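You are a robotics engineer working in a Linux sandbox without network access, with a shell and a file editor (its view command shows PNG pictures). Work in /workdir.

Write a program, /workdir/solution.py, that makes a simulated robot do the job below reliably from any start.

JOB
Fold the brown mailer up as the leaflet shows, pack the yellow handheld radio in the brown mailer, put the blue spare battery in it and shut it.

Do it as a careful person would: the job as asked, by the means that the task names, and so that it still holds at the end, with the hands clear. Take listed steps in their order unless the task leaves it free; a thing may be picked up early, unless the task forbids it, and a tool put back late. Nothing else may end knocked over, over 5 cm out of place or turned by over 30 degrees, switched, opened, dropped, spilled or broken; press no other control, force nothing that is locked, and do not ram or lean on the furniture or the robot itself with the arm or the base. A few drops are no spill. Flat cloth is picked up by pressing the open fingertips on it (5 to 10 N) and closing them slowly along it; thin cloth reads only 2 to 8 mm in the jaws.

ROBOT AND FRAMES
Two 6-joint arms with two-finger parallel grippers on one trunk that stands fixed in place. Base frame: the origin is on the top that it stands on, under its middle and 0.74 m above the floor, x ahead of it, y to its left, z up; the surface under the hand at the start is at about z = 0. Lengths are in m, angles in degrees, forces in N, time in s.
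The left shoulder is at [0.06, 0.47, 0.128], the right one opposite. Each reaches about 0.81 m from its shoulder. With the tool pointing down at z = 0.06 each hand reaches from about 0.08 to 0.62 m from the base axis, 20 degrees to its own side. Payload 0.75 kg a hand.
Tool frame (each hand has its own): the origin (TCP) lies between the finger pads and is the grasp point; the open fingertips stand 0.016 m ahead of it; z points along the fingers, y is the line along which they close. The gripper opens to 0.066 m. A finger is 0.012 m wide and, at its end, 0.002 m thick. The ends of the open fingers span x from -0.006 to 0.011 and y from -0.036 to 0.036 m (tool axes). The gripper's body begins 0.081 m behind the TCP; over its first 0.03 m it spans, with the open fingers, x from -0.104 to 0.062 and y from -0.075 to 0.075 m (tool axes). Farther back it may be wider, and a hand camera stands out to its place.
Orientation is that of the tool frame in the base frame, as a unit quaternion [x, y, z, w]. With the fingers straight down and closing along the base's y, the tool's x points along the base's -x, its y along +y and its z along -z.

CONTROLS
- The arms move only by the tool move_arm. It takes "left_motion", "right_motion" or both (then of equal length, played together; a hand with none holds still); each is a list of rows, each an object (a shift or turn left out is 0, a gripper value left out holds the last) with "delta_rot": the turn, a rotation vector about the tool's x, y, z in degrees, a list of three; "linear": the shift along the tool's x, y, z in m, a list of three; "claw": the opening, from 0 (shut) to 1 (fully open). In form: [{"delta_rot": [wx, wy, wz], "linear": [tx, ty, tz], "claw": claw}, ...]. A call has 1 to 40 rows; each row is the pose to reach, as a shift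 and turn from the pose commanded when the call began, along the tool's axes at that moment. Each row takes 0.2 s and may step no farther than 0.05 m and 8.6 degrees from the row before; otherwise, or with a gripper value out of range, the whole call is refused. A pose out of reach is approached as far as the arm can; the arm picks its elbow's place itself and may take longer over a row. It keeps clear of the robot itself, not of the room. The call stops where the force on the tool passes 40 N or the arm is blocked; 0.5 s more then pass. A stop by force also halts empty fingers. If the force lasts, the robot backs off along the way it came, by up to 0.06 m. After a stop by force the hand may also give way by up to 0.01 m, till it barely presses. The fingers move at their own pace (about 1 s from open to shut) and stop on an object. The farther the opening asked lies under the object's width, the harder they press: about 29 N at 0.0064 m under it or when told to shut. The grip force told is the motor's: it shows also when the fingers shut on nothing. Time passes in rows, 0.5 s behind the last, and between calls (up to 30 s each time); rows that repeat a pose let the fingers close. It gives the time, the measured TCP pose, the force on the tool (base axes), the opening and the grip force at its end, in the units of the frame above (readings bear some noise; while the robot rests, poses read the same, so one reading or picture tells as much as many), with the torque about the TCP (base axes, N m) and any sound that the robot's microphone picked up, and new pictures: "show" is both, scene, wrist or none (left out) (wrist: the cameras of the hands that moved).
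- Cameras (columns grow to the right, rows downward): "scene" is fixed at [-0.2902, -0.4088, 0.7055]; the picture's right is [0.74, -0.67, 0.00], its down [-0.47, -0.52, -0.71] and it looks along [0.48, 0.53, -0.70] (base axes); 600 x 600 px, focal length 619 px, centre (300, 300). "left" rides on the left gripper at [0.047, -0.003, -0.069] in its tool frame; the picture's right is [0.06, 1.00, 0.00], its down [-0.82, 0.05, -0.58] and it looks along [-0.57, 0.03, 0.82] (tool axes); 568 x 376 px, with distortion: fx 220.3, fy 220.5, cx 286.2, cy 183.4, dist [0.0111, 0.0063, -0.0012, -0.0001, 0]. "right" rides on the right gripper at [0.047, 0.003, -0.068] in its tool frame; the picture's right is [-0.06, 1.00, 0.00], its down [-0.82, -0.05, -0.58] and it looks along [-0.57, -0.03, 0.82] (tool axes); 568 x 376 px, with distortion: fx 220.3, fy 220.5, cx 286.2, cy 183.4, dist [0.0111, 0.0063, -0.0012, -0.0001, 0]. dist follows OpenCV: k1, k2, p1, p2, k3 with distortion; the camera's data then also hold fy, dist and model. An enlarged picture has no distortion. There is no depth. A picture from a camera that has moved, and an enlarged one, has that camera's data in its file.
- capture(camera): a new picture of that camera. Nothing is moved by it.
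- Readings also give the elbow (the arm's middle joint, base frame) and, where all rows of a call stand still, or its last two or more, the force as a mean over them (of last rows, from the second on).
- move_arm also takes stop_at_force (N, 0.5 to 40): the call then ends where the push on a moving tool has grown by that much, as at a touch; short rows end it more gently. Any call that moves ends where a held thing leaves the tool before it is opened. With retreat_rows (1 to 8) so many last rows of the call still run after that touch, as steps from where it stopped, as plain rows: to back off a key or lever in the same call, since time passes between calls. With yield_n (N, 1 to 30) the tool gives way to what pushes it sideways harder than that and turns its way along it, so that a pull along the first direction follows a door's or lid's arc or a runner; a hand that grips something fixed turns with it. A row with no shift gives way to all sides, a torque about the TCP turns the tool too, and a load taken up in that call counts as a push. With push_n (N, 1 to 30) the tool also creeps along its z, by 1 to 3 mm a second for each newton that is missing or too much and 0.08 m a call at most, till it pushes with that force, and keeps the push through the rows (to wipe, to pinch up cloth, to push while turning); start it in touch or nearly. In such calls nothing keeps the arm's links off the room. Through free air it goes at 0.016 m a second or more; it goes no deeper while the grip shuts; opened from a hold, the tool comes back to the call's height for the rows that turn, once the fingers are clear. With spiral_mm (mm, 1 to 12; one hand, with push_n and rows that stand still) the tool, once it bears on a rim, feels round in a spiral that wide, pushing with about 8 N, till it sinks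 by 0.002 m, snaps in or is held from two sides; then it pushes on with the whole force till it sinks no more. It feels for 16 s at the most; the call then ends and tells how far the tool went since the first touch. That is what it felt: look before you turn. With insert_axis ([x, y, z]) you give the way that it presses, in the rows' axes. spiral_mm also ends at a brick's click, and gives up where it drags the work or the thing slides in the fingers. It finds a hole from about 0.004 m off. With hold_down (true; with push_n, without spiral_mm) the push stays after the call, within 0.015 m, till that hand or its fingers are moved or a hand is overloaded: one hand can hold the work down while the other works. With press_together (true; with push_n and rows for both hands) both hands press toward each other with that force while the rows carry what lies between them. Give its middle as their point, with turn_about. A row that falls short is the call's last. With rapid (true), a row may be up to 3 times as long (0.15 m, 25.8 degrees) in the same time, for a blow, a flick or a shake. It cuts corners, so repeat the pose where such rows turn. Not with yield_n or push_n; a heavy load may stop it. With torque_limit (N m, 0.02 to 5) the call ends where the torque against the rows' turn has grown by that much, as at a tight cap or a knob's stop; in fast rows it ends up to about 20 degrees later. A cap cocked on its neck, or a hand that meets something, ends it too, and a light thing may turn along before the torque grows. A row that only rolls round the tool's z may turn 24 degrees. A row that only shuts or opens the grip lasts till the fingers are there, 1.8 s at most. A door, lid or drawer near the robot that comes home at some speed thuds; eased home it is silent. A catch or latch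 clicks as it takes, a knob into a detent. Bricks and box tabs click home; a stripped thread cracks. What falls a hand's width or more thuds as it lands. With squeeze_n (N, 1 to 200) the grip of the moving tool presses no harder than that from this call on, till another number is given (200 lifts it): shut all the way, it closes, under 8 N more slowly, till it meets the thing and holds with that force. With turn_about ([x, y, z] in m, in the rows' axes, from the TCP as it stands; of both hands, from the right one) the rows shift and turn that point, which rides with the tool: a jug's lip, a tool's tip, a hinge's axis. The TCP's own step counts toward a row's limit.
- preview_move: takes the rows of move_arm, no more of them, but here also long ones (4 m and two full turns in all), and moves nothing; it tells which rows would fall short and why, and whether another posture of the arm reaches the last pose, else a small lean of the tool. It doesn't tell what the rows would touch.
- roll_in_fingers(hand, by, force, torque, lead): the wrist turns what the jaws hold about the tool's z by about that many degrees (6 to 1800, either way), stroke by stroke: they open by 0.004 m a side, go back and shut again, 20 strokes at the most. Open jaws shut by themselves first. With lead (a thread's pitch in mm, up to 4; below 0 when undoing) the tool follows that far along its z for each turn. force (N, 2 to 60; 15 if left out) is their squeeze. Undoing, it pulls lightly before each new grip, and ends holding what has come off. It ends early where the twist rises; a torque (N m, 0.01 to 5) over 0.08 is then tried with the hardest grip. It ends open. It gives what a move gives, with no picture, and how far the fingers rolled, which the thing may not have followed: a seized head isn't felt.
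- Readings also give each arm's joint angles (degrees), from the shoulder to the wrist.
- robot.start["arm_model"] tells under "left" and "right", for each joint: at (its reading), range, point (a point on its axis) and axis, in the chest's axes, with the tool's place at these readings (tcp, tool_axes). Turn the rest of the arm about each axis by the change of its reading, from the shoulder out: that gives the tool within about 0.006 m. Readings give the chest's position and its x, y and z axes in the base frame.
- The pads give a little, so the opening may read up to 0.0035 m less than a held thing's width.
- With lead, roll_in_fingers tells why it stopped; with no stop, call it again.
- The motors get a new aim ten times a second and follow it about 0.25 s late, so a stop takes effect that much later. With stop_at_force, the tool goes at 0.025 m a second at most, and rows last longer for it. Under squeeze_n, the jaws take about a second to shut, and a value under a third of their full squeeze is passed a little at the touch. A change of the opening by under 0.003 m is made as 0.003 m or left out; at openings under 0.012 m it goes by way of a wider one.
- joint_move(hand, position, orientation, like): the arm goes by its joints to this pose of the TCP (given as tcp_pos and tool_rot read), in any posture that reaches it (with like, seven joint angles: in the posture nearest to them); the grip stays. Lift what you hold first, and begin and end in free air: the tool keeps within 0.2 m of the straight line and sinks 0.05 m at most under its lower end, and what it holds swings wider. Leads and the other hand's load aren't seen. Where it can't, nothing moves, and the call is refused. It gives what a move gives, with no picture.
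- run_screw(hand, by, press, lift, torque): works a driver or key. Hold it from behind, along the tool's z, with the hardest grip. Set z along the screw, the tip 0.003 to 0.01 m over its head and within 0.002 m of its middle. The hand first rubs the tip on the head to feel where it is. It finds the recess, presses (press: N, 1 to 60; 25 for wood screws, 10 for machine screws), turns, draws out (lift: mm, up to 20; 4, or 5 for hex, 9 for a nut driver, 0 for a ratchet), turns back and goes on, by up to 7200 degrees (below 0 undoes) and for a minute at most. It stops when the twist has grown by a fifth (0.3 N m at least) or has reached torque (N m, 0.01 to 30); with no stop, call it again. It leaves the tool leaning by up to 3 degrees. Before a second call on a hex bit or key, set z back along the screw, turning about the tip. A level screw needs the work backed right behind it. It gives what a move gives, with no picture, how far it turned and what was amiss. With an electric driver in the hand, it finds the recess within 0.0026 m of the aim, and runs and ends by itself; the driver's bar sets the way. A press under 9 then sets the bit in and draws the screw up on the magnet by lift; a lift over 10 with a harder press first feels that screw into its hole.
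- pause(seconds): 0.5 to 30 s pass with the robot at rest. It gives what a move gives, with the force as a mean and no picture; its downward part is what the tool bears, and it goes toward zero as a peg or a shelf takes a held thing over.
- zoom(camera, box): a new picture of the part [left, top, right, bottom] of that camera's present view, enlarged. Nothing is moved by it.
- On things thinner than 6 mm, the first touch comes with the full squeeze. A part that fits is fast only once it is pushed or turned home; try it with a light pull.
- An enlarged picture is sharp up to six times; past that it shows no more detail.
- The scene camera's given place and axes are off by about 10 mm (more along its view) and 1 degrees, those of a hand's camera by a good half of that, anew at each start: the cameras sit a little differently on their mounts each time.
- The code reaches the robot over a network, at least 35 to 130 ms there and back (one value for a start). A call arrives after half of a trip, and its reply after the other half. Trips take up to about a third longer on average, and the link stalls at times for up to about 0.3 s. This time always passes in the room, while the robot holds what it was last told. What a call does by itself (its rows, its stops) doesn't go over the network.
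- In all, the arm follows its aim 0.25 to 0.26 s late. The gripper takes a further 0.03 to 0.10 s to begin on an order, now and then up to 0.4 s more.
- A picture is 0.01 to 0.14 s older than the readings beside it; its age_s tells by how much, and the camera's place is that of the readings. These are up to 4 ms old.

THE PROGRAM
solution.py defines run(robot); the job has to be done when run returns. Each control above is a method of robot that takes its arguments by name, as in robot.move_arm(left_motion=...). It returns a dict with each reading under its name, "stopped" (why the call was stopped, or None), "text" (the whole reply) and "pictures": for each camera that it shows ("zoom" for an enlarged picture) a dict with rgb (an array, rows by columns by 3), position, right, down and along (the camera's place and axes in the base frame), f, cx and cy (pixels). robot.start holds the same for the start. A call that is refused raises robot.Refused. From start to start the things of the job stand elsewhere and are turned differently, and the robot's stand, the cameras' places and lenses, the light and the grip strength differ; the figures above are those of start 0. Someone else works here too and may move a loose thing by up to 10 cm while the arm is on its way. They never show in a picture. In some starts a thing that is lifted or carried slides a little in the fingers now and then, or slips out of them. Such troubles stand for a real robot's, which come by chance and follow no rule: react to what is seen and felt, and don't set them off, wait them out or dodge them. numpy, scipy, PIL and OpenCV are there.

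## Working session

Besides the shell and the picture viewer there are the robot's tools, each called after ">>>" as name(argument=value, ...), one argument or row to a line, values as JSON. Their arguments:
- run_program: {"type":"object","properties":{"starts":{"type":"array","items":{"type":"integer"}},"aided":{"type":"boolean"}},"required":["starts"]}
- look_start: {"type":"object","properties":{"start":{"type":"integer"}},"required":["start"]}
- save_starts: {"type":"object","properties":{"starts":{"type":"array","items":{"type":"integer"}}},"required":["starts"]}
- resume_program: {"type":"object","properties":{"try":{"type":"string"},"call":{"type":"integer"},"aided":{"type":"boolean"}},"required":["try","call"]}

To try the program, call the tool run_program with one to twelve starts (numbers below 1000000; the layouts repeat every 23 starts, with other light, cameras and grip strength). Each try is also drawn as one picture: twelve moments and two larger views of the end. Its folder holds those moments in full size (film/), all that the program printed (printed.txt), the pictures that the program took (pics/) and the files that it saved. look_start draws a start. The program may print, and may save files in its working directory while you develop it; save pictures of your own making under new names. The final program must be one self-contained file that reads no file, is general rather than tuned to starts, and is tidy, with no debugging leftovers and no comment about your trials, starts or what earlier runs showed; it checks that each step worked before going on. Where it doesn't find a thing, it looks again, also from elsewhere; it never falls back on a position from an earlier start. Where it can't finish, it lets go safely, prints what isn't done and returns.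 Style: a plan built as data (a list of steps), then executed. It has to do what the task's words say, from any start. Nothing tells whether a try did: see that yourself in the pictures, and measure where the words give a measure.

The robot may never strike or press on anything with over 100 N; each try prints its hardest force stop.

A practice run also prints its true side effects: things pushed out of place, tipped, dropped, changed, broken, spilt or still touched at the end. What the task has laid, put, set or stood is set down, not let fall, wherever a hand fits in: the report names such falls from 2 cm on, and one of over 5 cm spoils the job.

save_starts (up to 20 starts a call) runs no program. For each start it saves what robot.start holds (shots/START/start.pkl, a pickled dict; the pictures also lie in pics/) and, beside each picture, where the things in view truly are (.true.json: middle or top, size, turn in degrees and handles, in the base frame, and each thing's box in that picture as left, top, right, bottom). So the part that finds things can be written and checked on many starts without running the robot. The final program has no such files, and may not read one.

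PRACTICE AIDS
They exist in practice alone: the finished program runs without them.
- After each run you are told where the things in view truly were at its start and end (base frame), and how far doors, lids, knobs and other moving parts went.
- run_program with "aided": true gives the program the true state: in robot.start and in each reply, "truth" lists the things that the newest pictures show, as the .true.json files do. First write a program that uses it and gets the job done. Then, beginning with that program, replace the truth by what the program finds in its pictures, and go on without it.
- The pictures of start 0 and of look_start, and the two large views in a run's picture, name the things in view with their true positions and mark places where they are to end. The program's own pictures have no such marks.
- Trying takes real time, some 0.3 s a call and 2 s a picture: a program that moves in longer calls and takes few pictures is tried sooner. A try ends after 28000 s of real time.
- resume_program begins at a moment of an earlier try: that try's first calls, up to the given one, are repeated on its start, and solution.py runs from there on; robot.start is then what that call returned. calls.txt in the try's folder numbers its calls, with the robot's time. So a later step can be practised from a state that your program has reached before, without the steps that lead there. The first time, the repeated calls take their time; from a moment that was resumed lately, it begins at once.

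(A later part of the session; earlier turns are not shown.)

```bash
cd /workdir && cat src/20_mailer.py src/30_vision.py
```

```text
# ---------------------------------------------------------------- the mailer
# Its own frame: u from the front wall to the lid, v to the left, z up from the table (mm).

CARD = 3.0
HALF_U, HALF_V, WALL = 54.0, 90.9, 65.0
EAR_V, WING_V, LID, SPINE, INNER = 87.4, 79.6, 104.5, 6.6, 62.4
SLOTS = [[(a, s * 81.7), (b, s * 81.7), (b, s * 86.2), (a, s * 86.2)]
         for s in (1, -1) for a, b in ((16.8, 39.6), (-39.6, -16.8))]


def die_cut():
    """Each panel of the flat blank: parent, a point of its crease, the way it lies from there, outline."""
    across = lambda half: half + [(u, -v) for u, v in half[::-1]]
    along = lambda half: half + [(-u, v) for u, v in half[::-1]]
    panels = {
        "floor": (None, None, None, across([(-54, 90.9), (54, 90.9)])),
        "front": ("floor", (-54, 0), (-1, 0), across([(-54, 87.4), (-118.8, 87.4), (-118.8, 11), (-113.3, 9.6),
                                                      (-109.3, 5.6), (-107.8, 0.1)])),
        "back": ("floor", (54, 0), (1, 0), across([(54, 87.4), (119, 87.4)])),
        "lid": ("back", (119, 0), (1, 0), across([(119, 79.6), (223.5, 79.6)])),
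        "tuck": ("lid", (223.5, 0), (1, 0), across([(223.5, 75.4), (261.5, 75.4), (269.2, 73.9), (275.6, 69.5),
                                                    (280, 63.1), (281.5, 55.4)])),
    }
    ear = [(57, 87.4), (57, 133), (60.9, 137), (100.9, 137), (114.9, 112.3), (116.7, 87.4)]
    for hand, s in SIDE.items():
        for name, parent, v, outline in (
                ("front ear", "front", 87.4, [(-u, v) for u, v in ear]),
                ("back ear", "back", 87.4, ear),
                ("wing", "lid", 79.6, [(121.8, 79.6), (123, 89.4), (126.2, 98), (133.1, 108.4), (141.3, 116.8),
                                       (152.7, 126.3), (165.4, 135.4), (196.9, 135.4), (216.8, 79.6)]),
                ("outer", "floor", 90.9, along([(54, 90.9), (55.2, 96.7), (55.2, 155.9)])),
                ("spine", f"{hand} outer", 155.9, along([(51.2, 155.9), (51, 162.5)])),
                ("inner", f"{hand} spine", 162.5, along([(51, 162.5), (48.4, 224.9), (38.6, 224.9), (36.8, 228),
                                                         (19.5, 228), (18, 224.9)]))):
            panels[f"{hand} {name}"] = (parent, (0, s * v), (0, s), [(u, s * v) for u, v in outline])
    return panels


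PANELS = die_cut()
NAMES = list(PANELS)


def inside(points, outline):
    """Which of these plane points lie within a polygon."""
    a = np.asarray(outline, float)
    b = np.roll(a, -1, 0)
    x, y = points[:, :1], points[:, 1:2]
    crossing = a[:, 0] + (y - a[:, 1]) * (b[:, 0] - a[:, 0]) / (b[:, 1] - a[:, 1] + 1e-12)
    return (((a[:, 1] > y) != (b[:, 1] > y)) & (x < crossing)).sum(1) % 2 == 1


def edge_samples(step=3.5):
    """Points along the panels' edges, with their outward directions and their panels."""
    points, normals, owners = [], [], []
    for index, outline, sense in [(i, p[3], 1) for i, p in enumerate(PANELS.values())] + [(0, s, -1) for s in SLOTS]:
        corners = np.array(outline, float)
        sense *= np.sign(cv2.contourArea(corners.astype(np.float32), True))
        for a, b in zip(corners, np.roll(corners, -1, 0)):
            length = np.linalg.norm(b - a)
            count = int(length / step) if length > 5 else 0
            for k in range(count):
                points.append(a + (b - a) * (k + 0.5) / count)
                normals.append(sense * vec(b[1] - a[1], a[0] - b[0]) / length)
                owners.append(index)
    flat = lambda rows, z: np.c_[rows, np.full(len(rows), z)]
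    return flat(points, CARD / 2), flat(normals, 0), np.array(owners)


EDGE_POINTS, EDGE_NORMALS, EDGE_OWNERS = edge_samples()
CORNERS = np.array([(u, v, CARD / 2) for panel in PANELS.values() for u, v in panel[3]])
CORNER_OWNERS = np.array([index for index, panel in enumerate(PANELS.values()) for _ in panel[3]])


class Mailer:
    """Where the mailer lies (x, y, turn) and how far each crease is folded."""

    def __init__(self):
        self.place = np.zeros(3)
        self.folds = np.zeros(len(NAMES))

    def __getitem__(self, name):
        return self.folds[NAMES.index(name)]

    def __setitem__(self, name, angle):
        self.folds[NAMES.index(name)] = angle

    @property
    def rise(self):
        """The lid's angle to the table behind the box."""
        return self["back"] + self["lid"]

    @property
    def R(self):
        return spin(self.place[2] * EZ)

    def at(self, u, v, z):
        return vec(*self.place[:2], 0) + self.R @ vec(u, v, z)

    def local(self, point):
        return self.R.T @ (point - self.at(0, 0, 0))

    def frames(self):
        """For each panel the turn and the shift that take it from the flat blank to where it is."""
        turns, shifts = [self.R], [self.at(0, 0, 0)]
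        for (parent, point, way, _), angle in zip(list(PANELS.values())[1:], self.folds[1:]):
            fold, pivot = spin(angle * vec(way[1], -way[0], 0)), vec(*point, CARD / 2)
            index = NAMES.index(parent)
            shifts.append(shifts[index] + turns[index] @ (pivot - fold @ pivot))
            turns.append(turns[index] @ fold)
        return np.array(turns), np.array(shifts)

    def corners(self):
        turns, shifts = self.frames()
        return np.einsum("nij,nj->ni", turns[CORNER_OWNERS], CORNERS) + shifts[CORNER_OWNERS]

    def range_along(self, eye, rays):
        """At which multiple of each ray from the eye the card is first met."""
        nearest = np.full(len(rays), np.inf)
        for name, turn, shift in zip(NAMES, *self.frames()):
            origin, way = turn.T @ (eye - shift), rays @ turn
            share = (np.copysign(CARD / 2, origin[2] - CARD / 2) + CARD / 2 - origin[2]) / (way[:, 2] + 1e-12)
            spots = origin[:2] + share[:, None] * way[:, :2]
            hit = (share > 0) & inside(spots, PANELS[name][3])
            for slot in SLOTS if name == "floor" else ():
                hit &= ~inside(spots, slot)
            nearest = np.where(hit, np.minimum(nearest, share), nearest)
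        return nearest


# ---------------------------------------------------------------- pictures

class View:
    """A picture, the calibrated place of its camera, and its colours relative to the green table top."""

    def __init__(self, picture, arm=None, mount=None):
        self.rgb = np.asarray(picture["rgb"])
        self.lens = {key: picture[key] for key in ("f", "fy", "cx", "cy", "dist") if key in picture}
        self.arm, self.mount = arm, arm.mount if arm else mount
        self.p = 1e3 * np.array(picture["position"], float)
        self.R = Rotation.from_matrix(np.c_[picture["right"], picture["down"], picture["along"]]).as_matrix()
        if arm:
            self.q = arm.q.copy()
            p, R = arm.chain(self.q)[:2]
            self.p, self.R = R.T @ (self.p - p), R.T @ self.R
        smooth = cv2.GaussianBlur(self.rgb.astype(np.float32), (0, 0), 0.7) + 3
        self.light = smooth.mean(2)
        red, green = np.log(smooth[..., 0] / smooth[..., 1]), np.log(smooth[..., 1] / smooth[..., 2])
        top = (red < -0.06) & (green > 0) & (green - red > 0.2) & (self.light > 35)
        cast = (np.median(red[top]), np.median(green[top])) if top.sum() > 1000 else (-0.18, 0.15)
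        self.red, self.green = red - cast[0], green - cast[1]
        self.table = (self.red < 0.1) & (np.abs(self.green) < 0.13) & (self.light > 22)
        self.card = (self.red > 0.25) & (self.red < 0.6) & (self.green > 0.04) & (self.green < 0.42) & (self.light > 25)
        self.brown = smooth[..., 0] * np.exp(-cast[0] - 0.18) - 0.5 * (smooth[..., 1] + smooth[..., 2])

    def camera(self):
        p, R = self.p + self.R @ self.mount[:3], self.R @ spin(self.mount[3:])
        if self.arm:
            tcp, tool = self.arm.chain(self.q + self.arm.zero)[:2]
            p, R = tcp + tool @ p, tool @ R
        return p, R

    def project(self, points, camera=None):
        """Pixel positions of base-frame points; those behind the camera come far outside the picture."""
        p, R = camera or self.camera()
        local = (points - p) @ R
        depth = np.maximum(local[..., 2], 1.0)
        x, y = local[..., 0] / depth, local[..., 1] / depth
        k1, k2, p1, p2, k3 = self.lens.get("dist", np.zeros(5))
        r2 = np.minimum(x * x + y * y, 4)
        gain = 1 + r2 * (k1 + r2 * (k2 + r2 * k3))
        x, y = x * gain + 2 * p1 * x * y + p2 * (r2 + 2 * x * x), y * gain + p1 * (r2 + 2 * y * y) + 2 * p2 * x * y
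        pixels = np.stack([self.lens["cx"] + self.lens["f"] * x,
                           self.lens["cy"] + self.lens.get("fy", self.lens["f"]) * y], -1)
        return np.where(local[..., 2:] > 20, pixels, -1e4)

    def holds(self, pixels, margin=0):
        height, width = self.light.shape
        return (pixels > margin).all(-1) & (pixels[..., 0] < width - margin) & (pixels[..., 1] < height - margin)

    @staticmethod
    def sample(image, pixels):
        return map_coordinates(image.astype(np.float32), [pixels[..., 1] - 0.5, pixels[..., 0] - 0.5], order=1)


class Edges:
    """The mailer's edges that a view should show against the table, and where it does show them."""

    def __init__(self, view, mailer, reach):
        self.view, self.mailer = view, mailer
        camera = view.camera()
        turns, shifts = (part[EDGE_OWNERS] for part in mailer.frames())
        placed = lambda flat: np.einsum("nij,nj->ni", turns, flat) + shifts
        rays = camera[0] - placed(EDGE_POINTS)
        facing = np.einsum("ni,ni->n", turns[:, :, 2], rays) / np.linalg.norm(rays, axis=1)
        flat = EDGE_POINTS + np.sign(facing)[:, None] * EZ * CARD / 2
        pixels = view.project(placed(flat), camera)
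        outward = view.project(placed(flat + EDGE_NORMALS), camera) - pixels
        normals = view.project(placed(flat + np.cross(EDGE_NORMALS, EZ)), camera) - pixels
        normals = normals[:, ::-1] * (1, -1) / (np.linalg.norm(normals, axis=1, keepdims=True) + 1e-9)
        scale = (normals * outward).sum(1)
        normals *= np.sign(scale)[:, None]
        keep = np.flatnonzero(view.holds(pixels, 5) & (np.abs(facing) > 0.15))
        meets = lambda mm: mailer.range_along(camera[0], placed(flat + mm * EDGE_NORMALS)[keep] - camera[0])
        keep = keep[(meets(-0.5) > 0.99) & np.isinf(meets(3.5))]
        narrow = np.isfinite(meets(9))
        if reach > 8:
            keep, narrow = keep[~narrow], narrow[~narrow]
        self.expected = len(keep)
        shift, found = self.search(pixels[keep], normals[keep], reach, narrow)
        keep = keep[found]
        self.flat, self.owners, self.normals = flat[keep], EDGE_OWNERS[keep], normals[keep]
        self.seen = pixels[keep] + shift[found, None] * self.normals

    def search(self, pixels, normals, reach, narrow):
        """Along each normal, the nearest good step from card to something else."""
        steps = np.arange(-reach - 10, reach + 10.01, 0.5)
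        lines = pixels[:, None] + steps[None, :, None] * normals[:, None]
        total = lambda image: np.pad(np.cumsum(self.view.sample(image, lines), 1), ((0, 0), (1, 0)))
        card, table, brown = total(self.view.card), total(self.view.table), self.view.sample(self.view.brown, lines)
        k = np.arange(20, len(steps) - 20)
        drop = (brown[:, k - 1] - brown[:, k + 1]) * self.view.holds(lines[:, k], 3)
        on_card = (card[:, k - 2] - card[:, k - 10]) / 8 > 0.7
        on_table = ((table[:, k + 20] - table[:, k + 3]) / 17 > 0.35) | (narrow[:, None] & (drop > 3))
        score = drop * on_card * on_table * (1 - 0.5 * np.abs(steps[k]) / reach)
        rows, best = np.arange(len(pixels)), score.argmax(1)
        found = (score[rows, best] > 1) & (best > 0) & (best < len(k) - 1)
        best = np.clip(best, 1, len(k) - 2)
        a, b, c = drop[rows, best - 1], drop[rows, best], drop[rows, best + 1]
        return steps[k][best] + 0.5 * np.clip(0.5 * (a - c) / (a - 2 * b + c - 1e-6), -1, 1), found

    def misfit(self, frames=None):
        turns, shifts = frames or self.mailer.frames()
        points = np.einsum("nij,nj->ni", turns[self.owners], self.flat) + shifts[self.owners]
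        return ((self.view.project(points) - self.seen) * self.normals).sum(1)

    def agreeing(self):
        return np.abs(self.misfit()) < 1.5


def fit(views, mailer, unknowns, reaches, centres=None):
    """Adjust the unknowns, given as (array, index, spread), till the mailer's edges lie where the views show them."""
    get = lambda: np.array([array[index] for array, index, _ in unknowns])
    spread = np.array([s for _, _, s in unknowns], float)
    centres = get() if centres is None else centres

    def misfit(values):
        for (array, index, _), value in zip(unknowns, values):
            array[index] = value
        frames = mailer.frames()
        return np.concatenate([e.misfit(frames) for e in edges])

    for reach in reaches:
        edges = [Edges(view, mailer, reach) for view in views]
        values = get()
        base = misfit(values)
        J = np.array([(misfit(values + 0.01 * e) - base) / 0.01 for e in np.eye(len(values))]).T
        step = np.zeros(len(values))
        for _ in range(5):
            weight = 1 / (1 + ((base + J @ step) / (0.15 * reach)) ** 2) / (0.4 * reach) ** 2
            information = J.T @ (J * weight[:, None]) + np.diag(spread ** -2)
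            step = -np.linalg.solve(information, J.T @ (weight * base) + (values - centres) / spread ** 2)
        misfit(values + step)
    return edges


def loose(array, spreads):
    return [(array, index, spread) for index, spread in enumerate(spreads)]


class Outline:
    """How much more card than table (mm2) the views show where the mailer is taken to be."""

    def __init__(self, views, mailer):
        self.mailer, self.layers = mailer, []
        for view in views:
            p, R = view.camera()
            evidence = cv2.resize((1.0 * view.card - view.table).astype(np.float32), None, fx=0.5, fy=0.5, interpolation=cv2.INTER_AREA)
            area = (2 * np.linalg.norm(mailer.at(0, 0, 0) - p) / view.lens["f"]) ** 2
            self.layers.append((view, p, R, area * evidence))
        self.best = self.score()

    def score(self):
        corners, total = self.mailer.corners(), 0.0
        for view, p, R, evidence in self.layers:
            ahead = np.maximum(0, 21 - (corners - p) @ R[:, 2])
            pixels = np.round(8 * view.project(corners + ahead[:, None] * R[:, 2], (p, R)) - 8).astype(np.int32)
            mask = np.zeros(evidence.shape, np.uint8)
            for outline in np.split(pixels, np.flatnonzero(np.diff(CORNER_OWNERS)) + 1):
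                cv2.fillPoly(mask, [outline], 1, shift=4)
            total += evidence[mask > 0].sum()
        return total

    def try_steps(self, array, steps, gain):
        """Take the best of these changes to the mailer's place or folds, if it gains enough."""
        before, scores = array.copy(), []
        for step in steps:
            array[:] = before + step
            scores.append(self.score())
        better = max(scores) > self.best + gain
        array[:] = before + better * steps[np.argmax(scores)]
        self.best = max(scores) if better else self.best
        return better

    def search(self, panels):
        """Move the mailer and bend these panels as far as the views plainly ask for it. Tells whether they do."""
        mailer, first = self.mailer, self.best
        for _ in range(8):
            moved = False
            for size in (40, 20, 10, 5):
                moved |= self.try_steps(mailer.place, size * np.r_[np.diag((1, 1, 0.4)), -np.diag((1, 1, 0.4))], 1000)
            for name in panels:
                bend = 1.0 * (np.array(NAMES) == name)
                ways = [bend, bend - (np.array(NAMES) == "lid")] if name == "back" else [bend]
                angles = np.arange(-70, 91, 8) if name == "lid" else np.arange(0, 121, 8)
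                moved |= self.try_steps(mailer.folds, [way * (angle - mailer[name]) for way in ways for angle in angles], 600)
            if not moved:
                break
        return self.best > first


def search_blank(views, turns):
    """The place at which the flat blank best covers the card that the views show."""
    cell, half = 4.0, 85
    grid = np.stack([*np.meshgrid(np.arange(-400, 800, cell), np.arange(-500, 700, cell)), np.full((300, 300), CARD)], -1)
    evidence = np.zeros(grid.shape[:2], np.float32)
    for view in views:
        evidence += view.sample(1.0 * view.card - view.table, view.project(grid))
    best = (-np.inf, None)
    for turn in turns:
        shape = np.zeros((2 * half + 1, 2 * half + 1), np.uint8)
        for panel in PANELS.values():
            corners = np.array(panel[3]) @ spin(turn * EZ)[:2, :2].T / cell + half
            cv2.fillPoly(shape, [np.round(16 * corners).astype(np.int32)], 1, shift=4)
        pattern = 2 * shape.astype(np.float32) - cv2.dilate(shape, np.ones((11, 11), np.uint8))
        _, score, _, (column, row) = cv2.minMaxLoc(cv2.matchTemplate(evidence, pattern, cv2.TM_CCORR))
        if score > best[0]:
            best = score, vec(*grid[row + half, column + half, :2], turn)
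    return best[1]
```

```bash
cd /workdir && cat src/35_items.py src/40_cell.py src/80_plan.py
```

```text
# ---------------------------------------------------------------- the things to pack

class Item:
    """A flat thing with a coloured rim: its body's size, the rim's width, and how far it sticks out at its head."""

    def __init__(self, name, size, rim, head, tint):
        self.name, self.size, self.rim, self.head, self.tint = name, vec(*size), rim, head, tint
        along, across = np.meshgrid(*(np.arange(-half - 5.5, half + 6) for half in self.size[:2] / 2))
        self.spots = np.c_[along.ravel(), across.ravel()]
        depth = (self.size[:2] / 2 - np.abs(self.spots)).min(1)
        self.band, self.margin = (depth > 0) & (depth < rim), depth < -1
        self.weights = self.band / self.band.sum() - self.margin / self.margin.sum()

    def laid(self, place, z, spots=None):
        """Points of the top face when the body's middle and its head's azimuth are at this place."""
        flat = place[:2] + (self.spots if spots is None else spots) @ spin(place[2] * EZ)[:2, :2].T
        return np.c_[flat, np.full(len(flat), z)]

    def find(self, view, floor, middle, reach):
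        """Where a view shows it lying at this height within reach of a point: x, y and azimuth, or None."""
        cell, z, camera = 2.0, floor + self.size[2], view.camera()
        colour = np.clip(self.tint(view), 0, 1).astype(np.float32)
        shown = lambda image, points: view.sample(image, view.project(points, camera))
        half = int(np.hypot(*self.size[:2]) / 2 / cell) + 5
        steps = cell * np.arange(-int(reach / cell) - half, int(reach / cell) + half + 1)
        grid = np.stack([*np.meshgrid(middle[0] + steps, middle[1] + steps), np.full((len(steps),) * 2, z)], -1)
        evidence, best = shown(colour, grid), (-np.inf, None)
        for turn in range(0, 180, 5):
            pattern = np.zeros((2 * half + 1,) * 2, np.float32)
            columns, rows = np.round(self.laid(vec(0, 0, turn), 0)[:, :2].T / cell).astype(int) + half
            np.add.at(pattern, (rows, columns), self.weights)
            _, score, _, (column, row) = cv2.minMaxLoc(cv2.matchTemplate(evidence, pattern, cv2.TM_CCORR))
            if score > best[0]:
                best = score, vec(*grid[row + half, column + half, :2], turn)
        result = minimize(lambda place: -shown(colour, self.laid(place, z)) @ self.weights, best[1], method="Nelder-Mead",
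                          options={"initial_simplex": best[1] + 2 * np.eye(4, 3), "xatol": 0.1, "fatol": 1e-3})
        place, self.score = result.x, -result.fun
        if self.score < 0.22:
            return None
        keys = self.spots[(np.abs(self.spots[:, 0] + 13) < 3) & (np.abs(self.spots[:, 1]) < 14)]
        if shown(view.light, self.laid(place, z, keys)).mean() < shown(view.light, self.laid(place, z, -keys)).mean():
            place[2] -= 180
        return place

    def on_table(self, view, place):
        around = self.laid(place, 0, 1.3 * self.spots[self.margin])
        return view.sample(view.table, view.project(around)).mean() > 0.6


BOARD = 10.0
RADIO = Item("radio", (93, 49, 22), 4, 32, lambda view: np.minimum((view.green - 0.3) / 0.5, view.red / 0.2))
BATTERY = Item("battery", (72, 44, 17), 5, 0, lambda view: (-view.green - 0.35) / 0.25 * (view.light > 20))
LOADS = (RADIO.name, BATTERY.name)


# ---------------------------------------------------------------- the work cell

class Cell:
    """The rig, what is known of the mailer, and the ways of looking at it and taking hold of it."""

    ZERO_SPREAD = (1.5, 0.6, 0.6, 3.5, 2.0, 4.0)
    MOUNT_SPREAD = (6, 6, 8, 0.5, 0.5, 0.5)
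    SCENE_SPREAD = (7, 7, 12, 0.7, 0.7, 0.7)
    GAZES = ((0, 0, 330, 20, 10, 0), (0, 30, 260, 10, -15, -50), (30, 30, 250, 35, 15, 45),
             (-40, 110, 190, 0, -10, 30), (40, 100, 190, 30, 20, -30), (-40, 60, 190, 30, -20, 0))

    def __init__(self, robot):
        self.rig = Rig(robot)
        self.arms = self.rig.arms
        self.mailer = Mailer()
        self.scene_mount = np.zeros(6)
        self.agreement = 0.0
        self.fast = set()               # the panels that the side walls' tabs have made fast

    # Way points

    def tip(self, spot, azimuth, tilt=0.0, slant=0.0, camera=-1, claw=0.0, finger=0, force=(0, 0, 0)):
        """A way point, in the mailer's frame, for the tip of one finger or for the middle between both.

        The fingers close along the azimuth; finger 1 is the one on that side, finger -1 the other. The wrist tilts
        toward the azimuth and slants to the left of it, and the camera is to its left (1) or right (-1).
        """
        R = self.mailer.R @ spin(azimuth * EZ) @ spin(tilt * EY) @ spin(-slant * EX) @ axes(-EZ, camera * EX)
        at = vec(0, camera * finger * (OPENING / 2 * claw + 1), TIP)
        return Way(self.mailer.at(*spot) - R @ at, R, claw, self.mailer.R @ np.asarray(force, float), at)

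    def grip(self, spot, along, camera, claw=0.0, force=(0, 0, 0)):
        """A way point, in the mailer's frame, with the fingertips at a spot, pointing along, and the camera to one side."""
        R = self.mailer.R @ axes(along, np.cross(along, camera))
        return Way(self.mailer.at(*spot) - TIP * R[:, 2], R, claw, self.mailer.R @ np.asarray(force, float))

    def aside(self, hand):
        return Way(vec(270, 380 * SIDE[hand], 220), axes(-EZ, EY))

    def gaze(self, hand, target, distance, lean, pitch, yaw):
        """A way point from which the hand's camera sees the target above the fingers."""
        R = spin(yaw * EZ) @ spin(-SIDE[hand] * lean * EX) @ spin(pitch * EY) @ axes(-EZ, EY)
        return Way(target - R @ (vec(47, 0, -69) + distance * vec(-sin(20), 0, cos(20))), R, claw=1)

    def post(self, hand):
        """A way point clear of the mailer on the hand's own side, looking at it."""
        side, mailer = SIDE[hand], self.mailer
        tall = [side * (y - mailer.place[1]) + 65 for _, y, z in mailer.corners() if z > 150]
        spot = mailer.R.T @ vec(max(0, 210 - mailer.place[0]), side * max([150] + tall), 170)
        return self.tip(spot, 180 - mailer.place[2], 0, -side * 12, -side, claw=1)

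    # Looking

    def view(self, camera):
        picture = self.rig.call("capture", camera=camera)["pictures"][camera]
        return View(picture, self.arms.get(camera), self.scene_mount)

    def calibrate(self):
        """Find the blank, then both arms' joint zeros and the cameras' mounts from views of it."""
        rig, mailer = self.rig, self.mailer
        for hand in HANDS:
            rig.jump(hand, self.aside(hand))
        scene = self.view("scene")
        mailer.place[:] = search_blank([scene], range(-180, 180, 4))
        everything, all_views = loose(self.scene_mount, self.SCENE_SPREAD), [scene]
        fit([scene], mailer, loose(mailer.place, (30, 30, 5)) + everything, (10, 8, 5, 3))
        place = mailer.place.copy()
        for hand, arm in self.arms.items():
            unknowns, views = loose(arm.zero, self.ZERO_SPREAD) + loose(arm.mount, self.MOUNT_SPREAD), []
            for dx, dy, distance, lean, pitch, yaw in self.GAZES:
                target = vec(max(place[0], 130) + 70 + dx, place[1] + SIDE[hand] * dy, 0)
                rig.move({hand: [self.gaze(hand, target, distance, lean, pitch, SIDE[hand] * yaw)]}, speed=150, rest=2)
                views.append(self.view(hand))
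                if len(views) == 1:
                    mailer.place[:] = search_blank(views, place[2] + np.arange(-12, 13, 3))
                fit(views, mailer, loose(mailer.place, (12, 12, 1.5)) + unknowns,
                    (30, 30, 20, 12, 8, 4) if len(views) < 4 else (15, 8, 4), np.r_[place, np.zeros(12)])
            rig.swing({hand: [self.aside(hand)]})
            everything += unknowns
            all_views += views
            place = mailer.place.copy() if hand == "left" else place
        edges = fit(all_views, mailer, loose(mailer.place, (20, 20, 3)) + everything,
                    (25, 15, 8, 5, 3, 3), np.r_[place, np.zeros(30)])
        self.agreement = min(e.agreeing().sum() / max(1, e.expected) for e in edges)

    def calibrated(self):
        """Whether every view of the blank has agreed with the others."""
        return self.agreement > 0.3

    def look(self, *panels):
        """Measure the mailer's place, the folds that are still free to move, and the folds of these panels."""
        mailer = self.mailer
        views = [self.view(hand) for hand, arm in self.arms.items() if not arm.held] + [self.view("scene")]
        known = self.fast | {arm.held for arm in self.arms.values()}
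        panels = [name for name in NAMES if name in (*panels, "front", "back", "lid") and name not in known]
        spreads = [10 if name in panels else 0.1 if name in self.fast else 1 for name in NAMES]
        unknowns = loose(mailer.place, (5, 5, 2)) + loose(mailer.folds, spreads)[1:]
        fit(views, mailer, unknowns, (20, 12, 8, 4, 3))
        if Outline(views, mailer).search(panels):
            fit(views, mailer, unknowns, (20, 12, 8, 4, 3))

    def folded(self, least):
        """Whether each of these panels is seen to be folded at least so far."""
        self.look(*least)
        return all(self.mailer[name] >= angle for name, angle in least.items())

    def near(self, place, distance, turn):
        off = self.mailer.place - place
        return np.hypot(*off[:2]) < distance and abs(off[2]) < turn

    def placed(self, place):
        self.look()
        return self.near(place, 30, 18)

    # Taking hold and letting go

    def approach(self, ways):
        """Bring hands from free air to just short of these way points."""
        self.rig.swing({hand: [way.back(70), way.back(12)] for hand, way in ways.items()})

    def leave(self, hands, clear=70):
        """Draw hands back along their fingers."""
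        self.rig.move({hand: [self.arms[hand].goal.back(0), self.arms[hand].goal.back(clear)] for hand in hands}, speed=200)

    def retire(self, *hands):
        """Let go and stand clear."""
        for hand in hands:
            self.release(hand)
        self.rig.swing({hand: [self.post(hand)] for hand in hands}, rest=1)

    def bear_down(self, hand, way):
        """Press on the mailer with the shut fingers."""
        arm = self.arms[hand]
        self.rig.swing({hand: [way.back(90), way.back(15)]})
        self.rig.move({hand: [way.back(0), way.but(force=-6 * EZ)]}, speed=50, rest=1)
        self.rig.move({hand: [way.but(arm.miss()[2] * EZ)]})
        arm.hold("floor")

    def take(self, hand, panel, way_to, claw=0.5, thickness=CARD):
        """Look from just short of a panel, then pinch it at the way point that way_to gives."""
        if self.arms[hand].held == panel:
            return
        self.release(hand)
        self.rig.swing({hand: [way_to().back(100).but(claw=claw)]}, rest=1)
        self.look(panel)
        way = way_to().but(claw=claw, force=(0, 0, 0))
        self.rig.move({hand: [way.back(50)]}, speed=200)
        self.rig.move({hand: [way, way.but(claw=0)]}, speed=60, rest=3)
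        self.pinched(hand, panel, thickness)

    def pinched(self, hand, thing, thickness=CARD):
        """Check by their opening that the shut fingers have this thing between them."""
        arm, least = self.arms[hand], max(1, thickness - 5)
        if not least < arm.width < thickness + 3:
            raise Failed(f"the {hand} hand did not get the {thing}; its fingers stand {arm.width:.0f} mm apart")
        arm.hold(thing, least)

    def release(self, hand):
        arm = self.arms[hand]
        if arm.held:
            way = arm.goal.back(0)
            opened = way.but(claw=0.35 if arm.least > 0 else None)
            arm.hold()
            self.rig.move({hand: [way, opened, opened, opened.back(85)]}, speed=150)

    def slide(self, hand, goal):
        """Slide the mailer to a place with the hand that holds it."""
        if self.near(goal, 5, 2):
            return
        mailer, way, path = self.mailer, self.arms[hand].goal, []
        begin, origin, turned = mailer.place.copy(), mailer.at(0, 0, 0), mailer.R
        for share, bearing in ((0, 0), (0.25, 0), (0.5, 0), (0.75, 0), (1, 0), (1, 1)):
            mailer.place[:] = begin + share * (goal - begin)
            turn = mailer.R @ turned.T
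            path.append(Way(mailer.at(0, 0, 0) + turn @ (way.p - origin), turn @ way.R, way.claw,
                            bearing * turn @ way.force, way.at))
        self.rig.move({hand: path}, speed=90)

    def withdraw(self):
        """From wherever the hands are: open them on the card, draw them out and raise them. A load stays in its hand."""
        self.rig.halt()
        for hand, arm in sorted(self.arms.items(), key=lambda entry: bool(entry[1].held)):
            if arm.held not in LOADS:
                arm.hold()
            way = arm.goal.but(claw=None if arm.held else max(0.35, arm.goal.claw))
            try:
                self.rig.move({hand: [way, way, way.back(70)]})
            except Failed:
                self.rig.halt()
        for hand, arm in self.arms.items():
            out = arm.goal.p[:2] - arm.points[0, :2]
            spot = arm.points[0, :2] + out * min(1, 420 / np.linalg.norm(out))
            self.rig.swing({hand: [Way(vec(*spot, 240), axes(-EZ, arm.goal.R[:, 1]))]})

    def recover(self):
        """Get the hands clear and see afresh how the mailer lies."""
        self.withdraw()
        x, y, _ = self.mailer.place
        free = [hand for hand, arm in self.arms.items() if not arm.held]
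        targets = {hand: vec(max(x, 150) + 50, SIDE[hand] * max(SIDE[hand] * y + 30, -80), 50) for hand in free}
        self.rig.swing({hand: [self.gaze(hand, target, 300, 20, 0, 0)] for hand, target in targets.items()}, rest=2)
        self.look()
        self.retire(*free)


# ---------------------------------------------------------------- the plan

# Where the mailer is slid for each stage, so that both hands reach their parts of it: x, y and turn of its floor.
FOR_FRONT, FOR_LID, FOR_BACK = vec(145, 150, -26), vec(155, 145, -42), vec(165, 180, -15)
FOR_FIRST_EAR, FOR_EARS = vec(215, 138, 0), vec(220, 128, -15)
FOR_RIGHT_SIDE, FOR_LEFT_SIDE = vec(220, 138, -10), vec(225, 15, 12)
FOR_FLAPS, FOR_PACKING = vec(185, 0, 0), vec(200, 5, 70)

# Each step names a method of Packer with its arguments, and another that tells whether it has worked.
Step = namedtuple("Step", "name action check")
PLAN = [
    Step("find the blank", ("calibrate",), ("calibrated",)),
    Step("lay the blank ready", ("drag", FOR_FRONT), ("placed", FOR_FRONT)),
    Step("raise the front wall", ("raise_front",), ("folded", {"front": 74})),
    Step("lift the lid", ("lift_lid", FOR_LID), ("lid_lifted",)),
    Step("raise the back wall", ("raise_back", FOR_BACK), ("folded", {"back": 60})),
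    Step("fold the right front ear in", ("fold_front_ear", "right", FOR_FIRST_EAR), ("folded", {"right front ear": 74})),
    Step("fold the right back ear in", ("fold_back_ear", "right", FOR_EARS), ("folded", {"right back ear": 74})),
    Step("fold the left front ear in", ("fold_front_ear", "left", FOR_EARS), ("folded", {"left front ear": 74})),
    Step("fold the left back ear in", ("fold_back_ear", "left", FOR_EARS), ("folded", {"left back ear": 74})),
    Step("lift the right side", ("lift_side", "right", FOR_RIGHT_SIDE), ("folded", {"right outer": 20, "right spine": -20})),
    Step("roll the right side over", ("roll_side", "right"), ("rolled", "right")),
    Step("lock the right side", ("lock_side", "right"), ("locked", "right")),
    Step("lift the left side", ("lift_side", "left", FOR_LEFT_SIDE), ("folded", {"left outer": 20, "left spine": -20})),
    Step("roll the left side over", ("roll_side", "left"), ("rolled", "left")),
    Step("lock the left side", ("lock_side", "left"), ("locked", "left")),
    Step("fold the left wing in", ("fold_wing", "left", FOR_FLAPS), ("folded", {"left wing": 78})),
    Step("fold the right wing in", ("fold_wing", "right", FOR_FLAPS), ("folded", {"right wing": 78})),
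    Step("fold the tuck flap", ("fold_tuck", FOR_FLAPS), ("folded", {"tuck": 28})),
    Step("turn the box for packing", ("set_box", FOR_PACKING), ("placed", FOR_PACKING)),
    Step("pack the radio", ("pack", RADIO), ("packed", RADIO)),
    Step("put the spare battery in", ("pack", BATTERY), ("packed", BATTERY)),
    Step("bring the lid over", ("tip_lid",), ("folded", {"lid": -5, "tuck": 0})),
    Step("shut the mailer", ("shut_lid",), ("folded", {"lid": 84, "tuck": 0})),
]
ATTEMPTS = 4


def carry_out(packer, step):
    """Try a step till its check holds. After a failure the hands are got clear and the mailer is looked at afresh."""
    do = lambda method, *arguments: getattr(packer, method)(*arguments)
    for attempt in range(ATTEMPTS):
        try:
            if attempt:
                packer.recover()
                if do(*step.check):
                    return True
            do(*step.action)
            if do(*step.check):
                return True
            raise Failed("it is not seen to have worked")
        except Failed as failure:
            print(f"Trouble with the step '{step.name}': {failure}.")
    return False


def run(robot):
    packer, left = Packer(robot), list(PLAN)
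    while left and carry_out(packer, left[0]):
        left.pop(0)
    try:
        packer.finish()
    except Failed as failure:
        print(f"The hands could not be brought clear: {failure}.")
    print("Not done: " + "; ".join(step.name for step in left) + "." if left else "The mailer is folded, packed and shut.")
```

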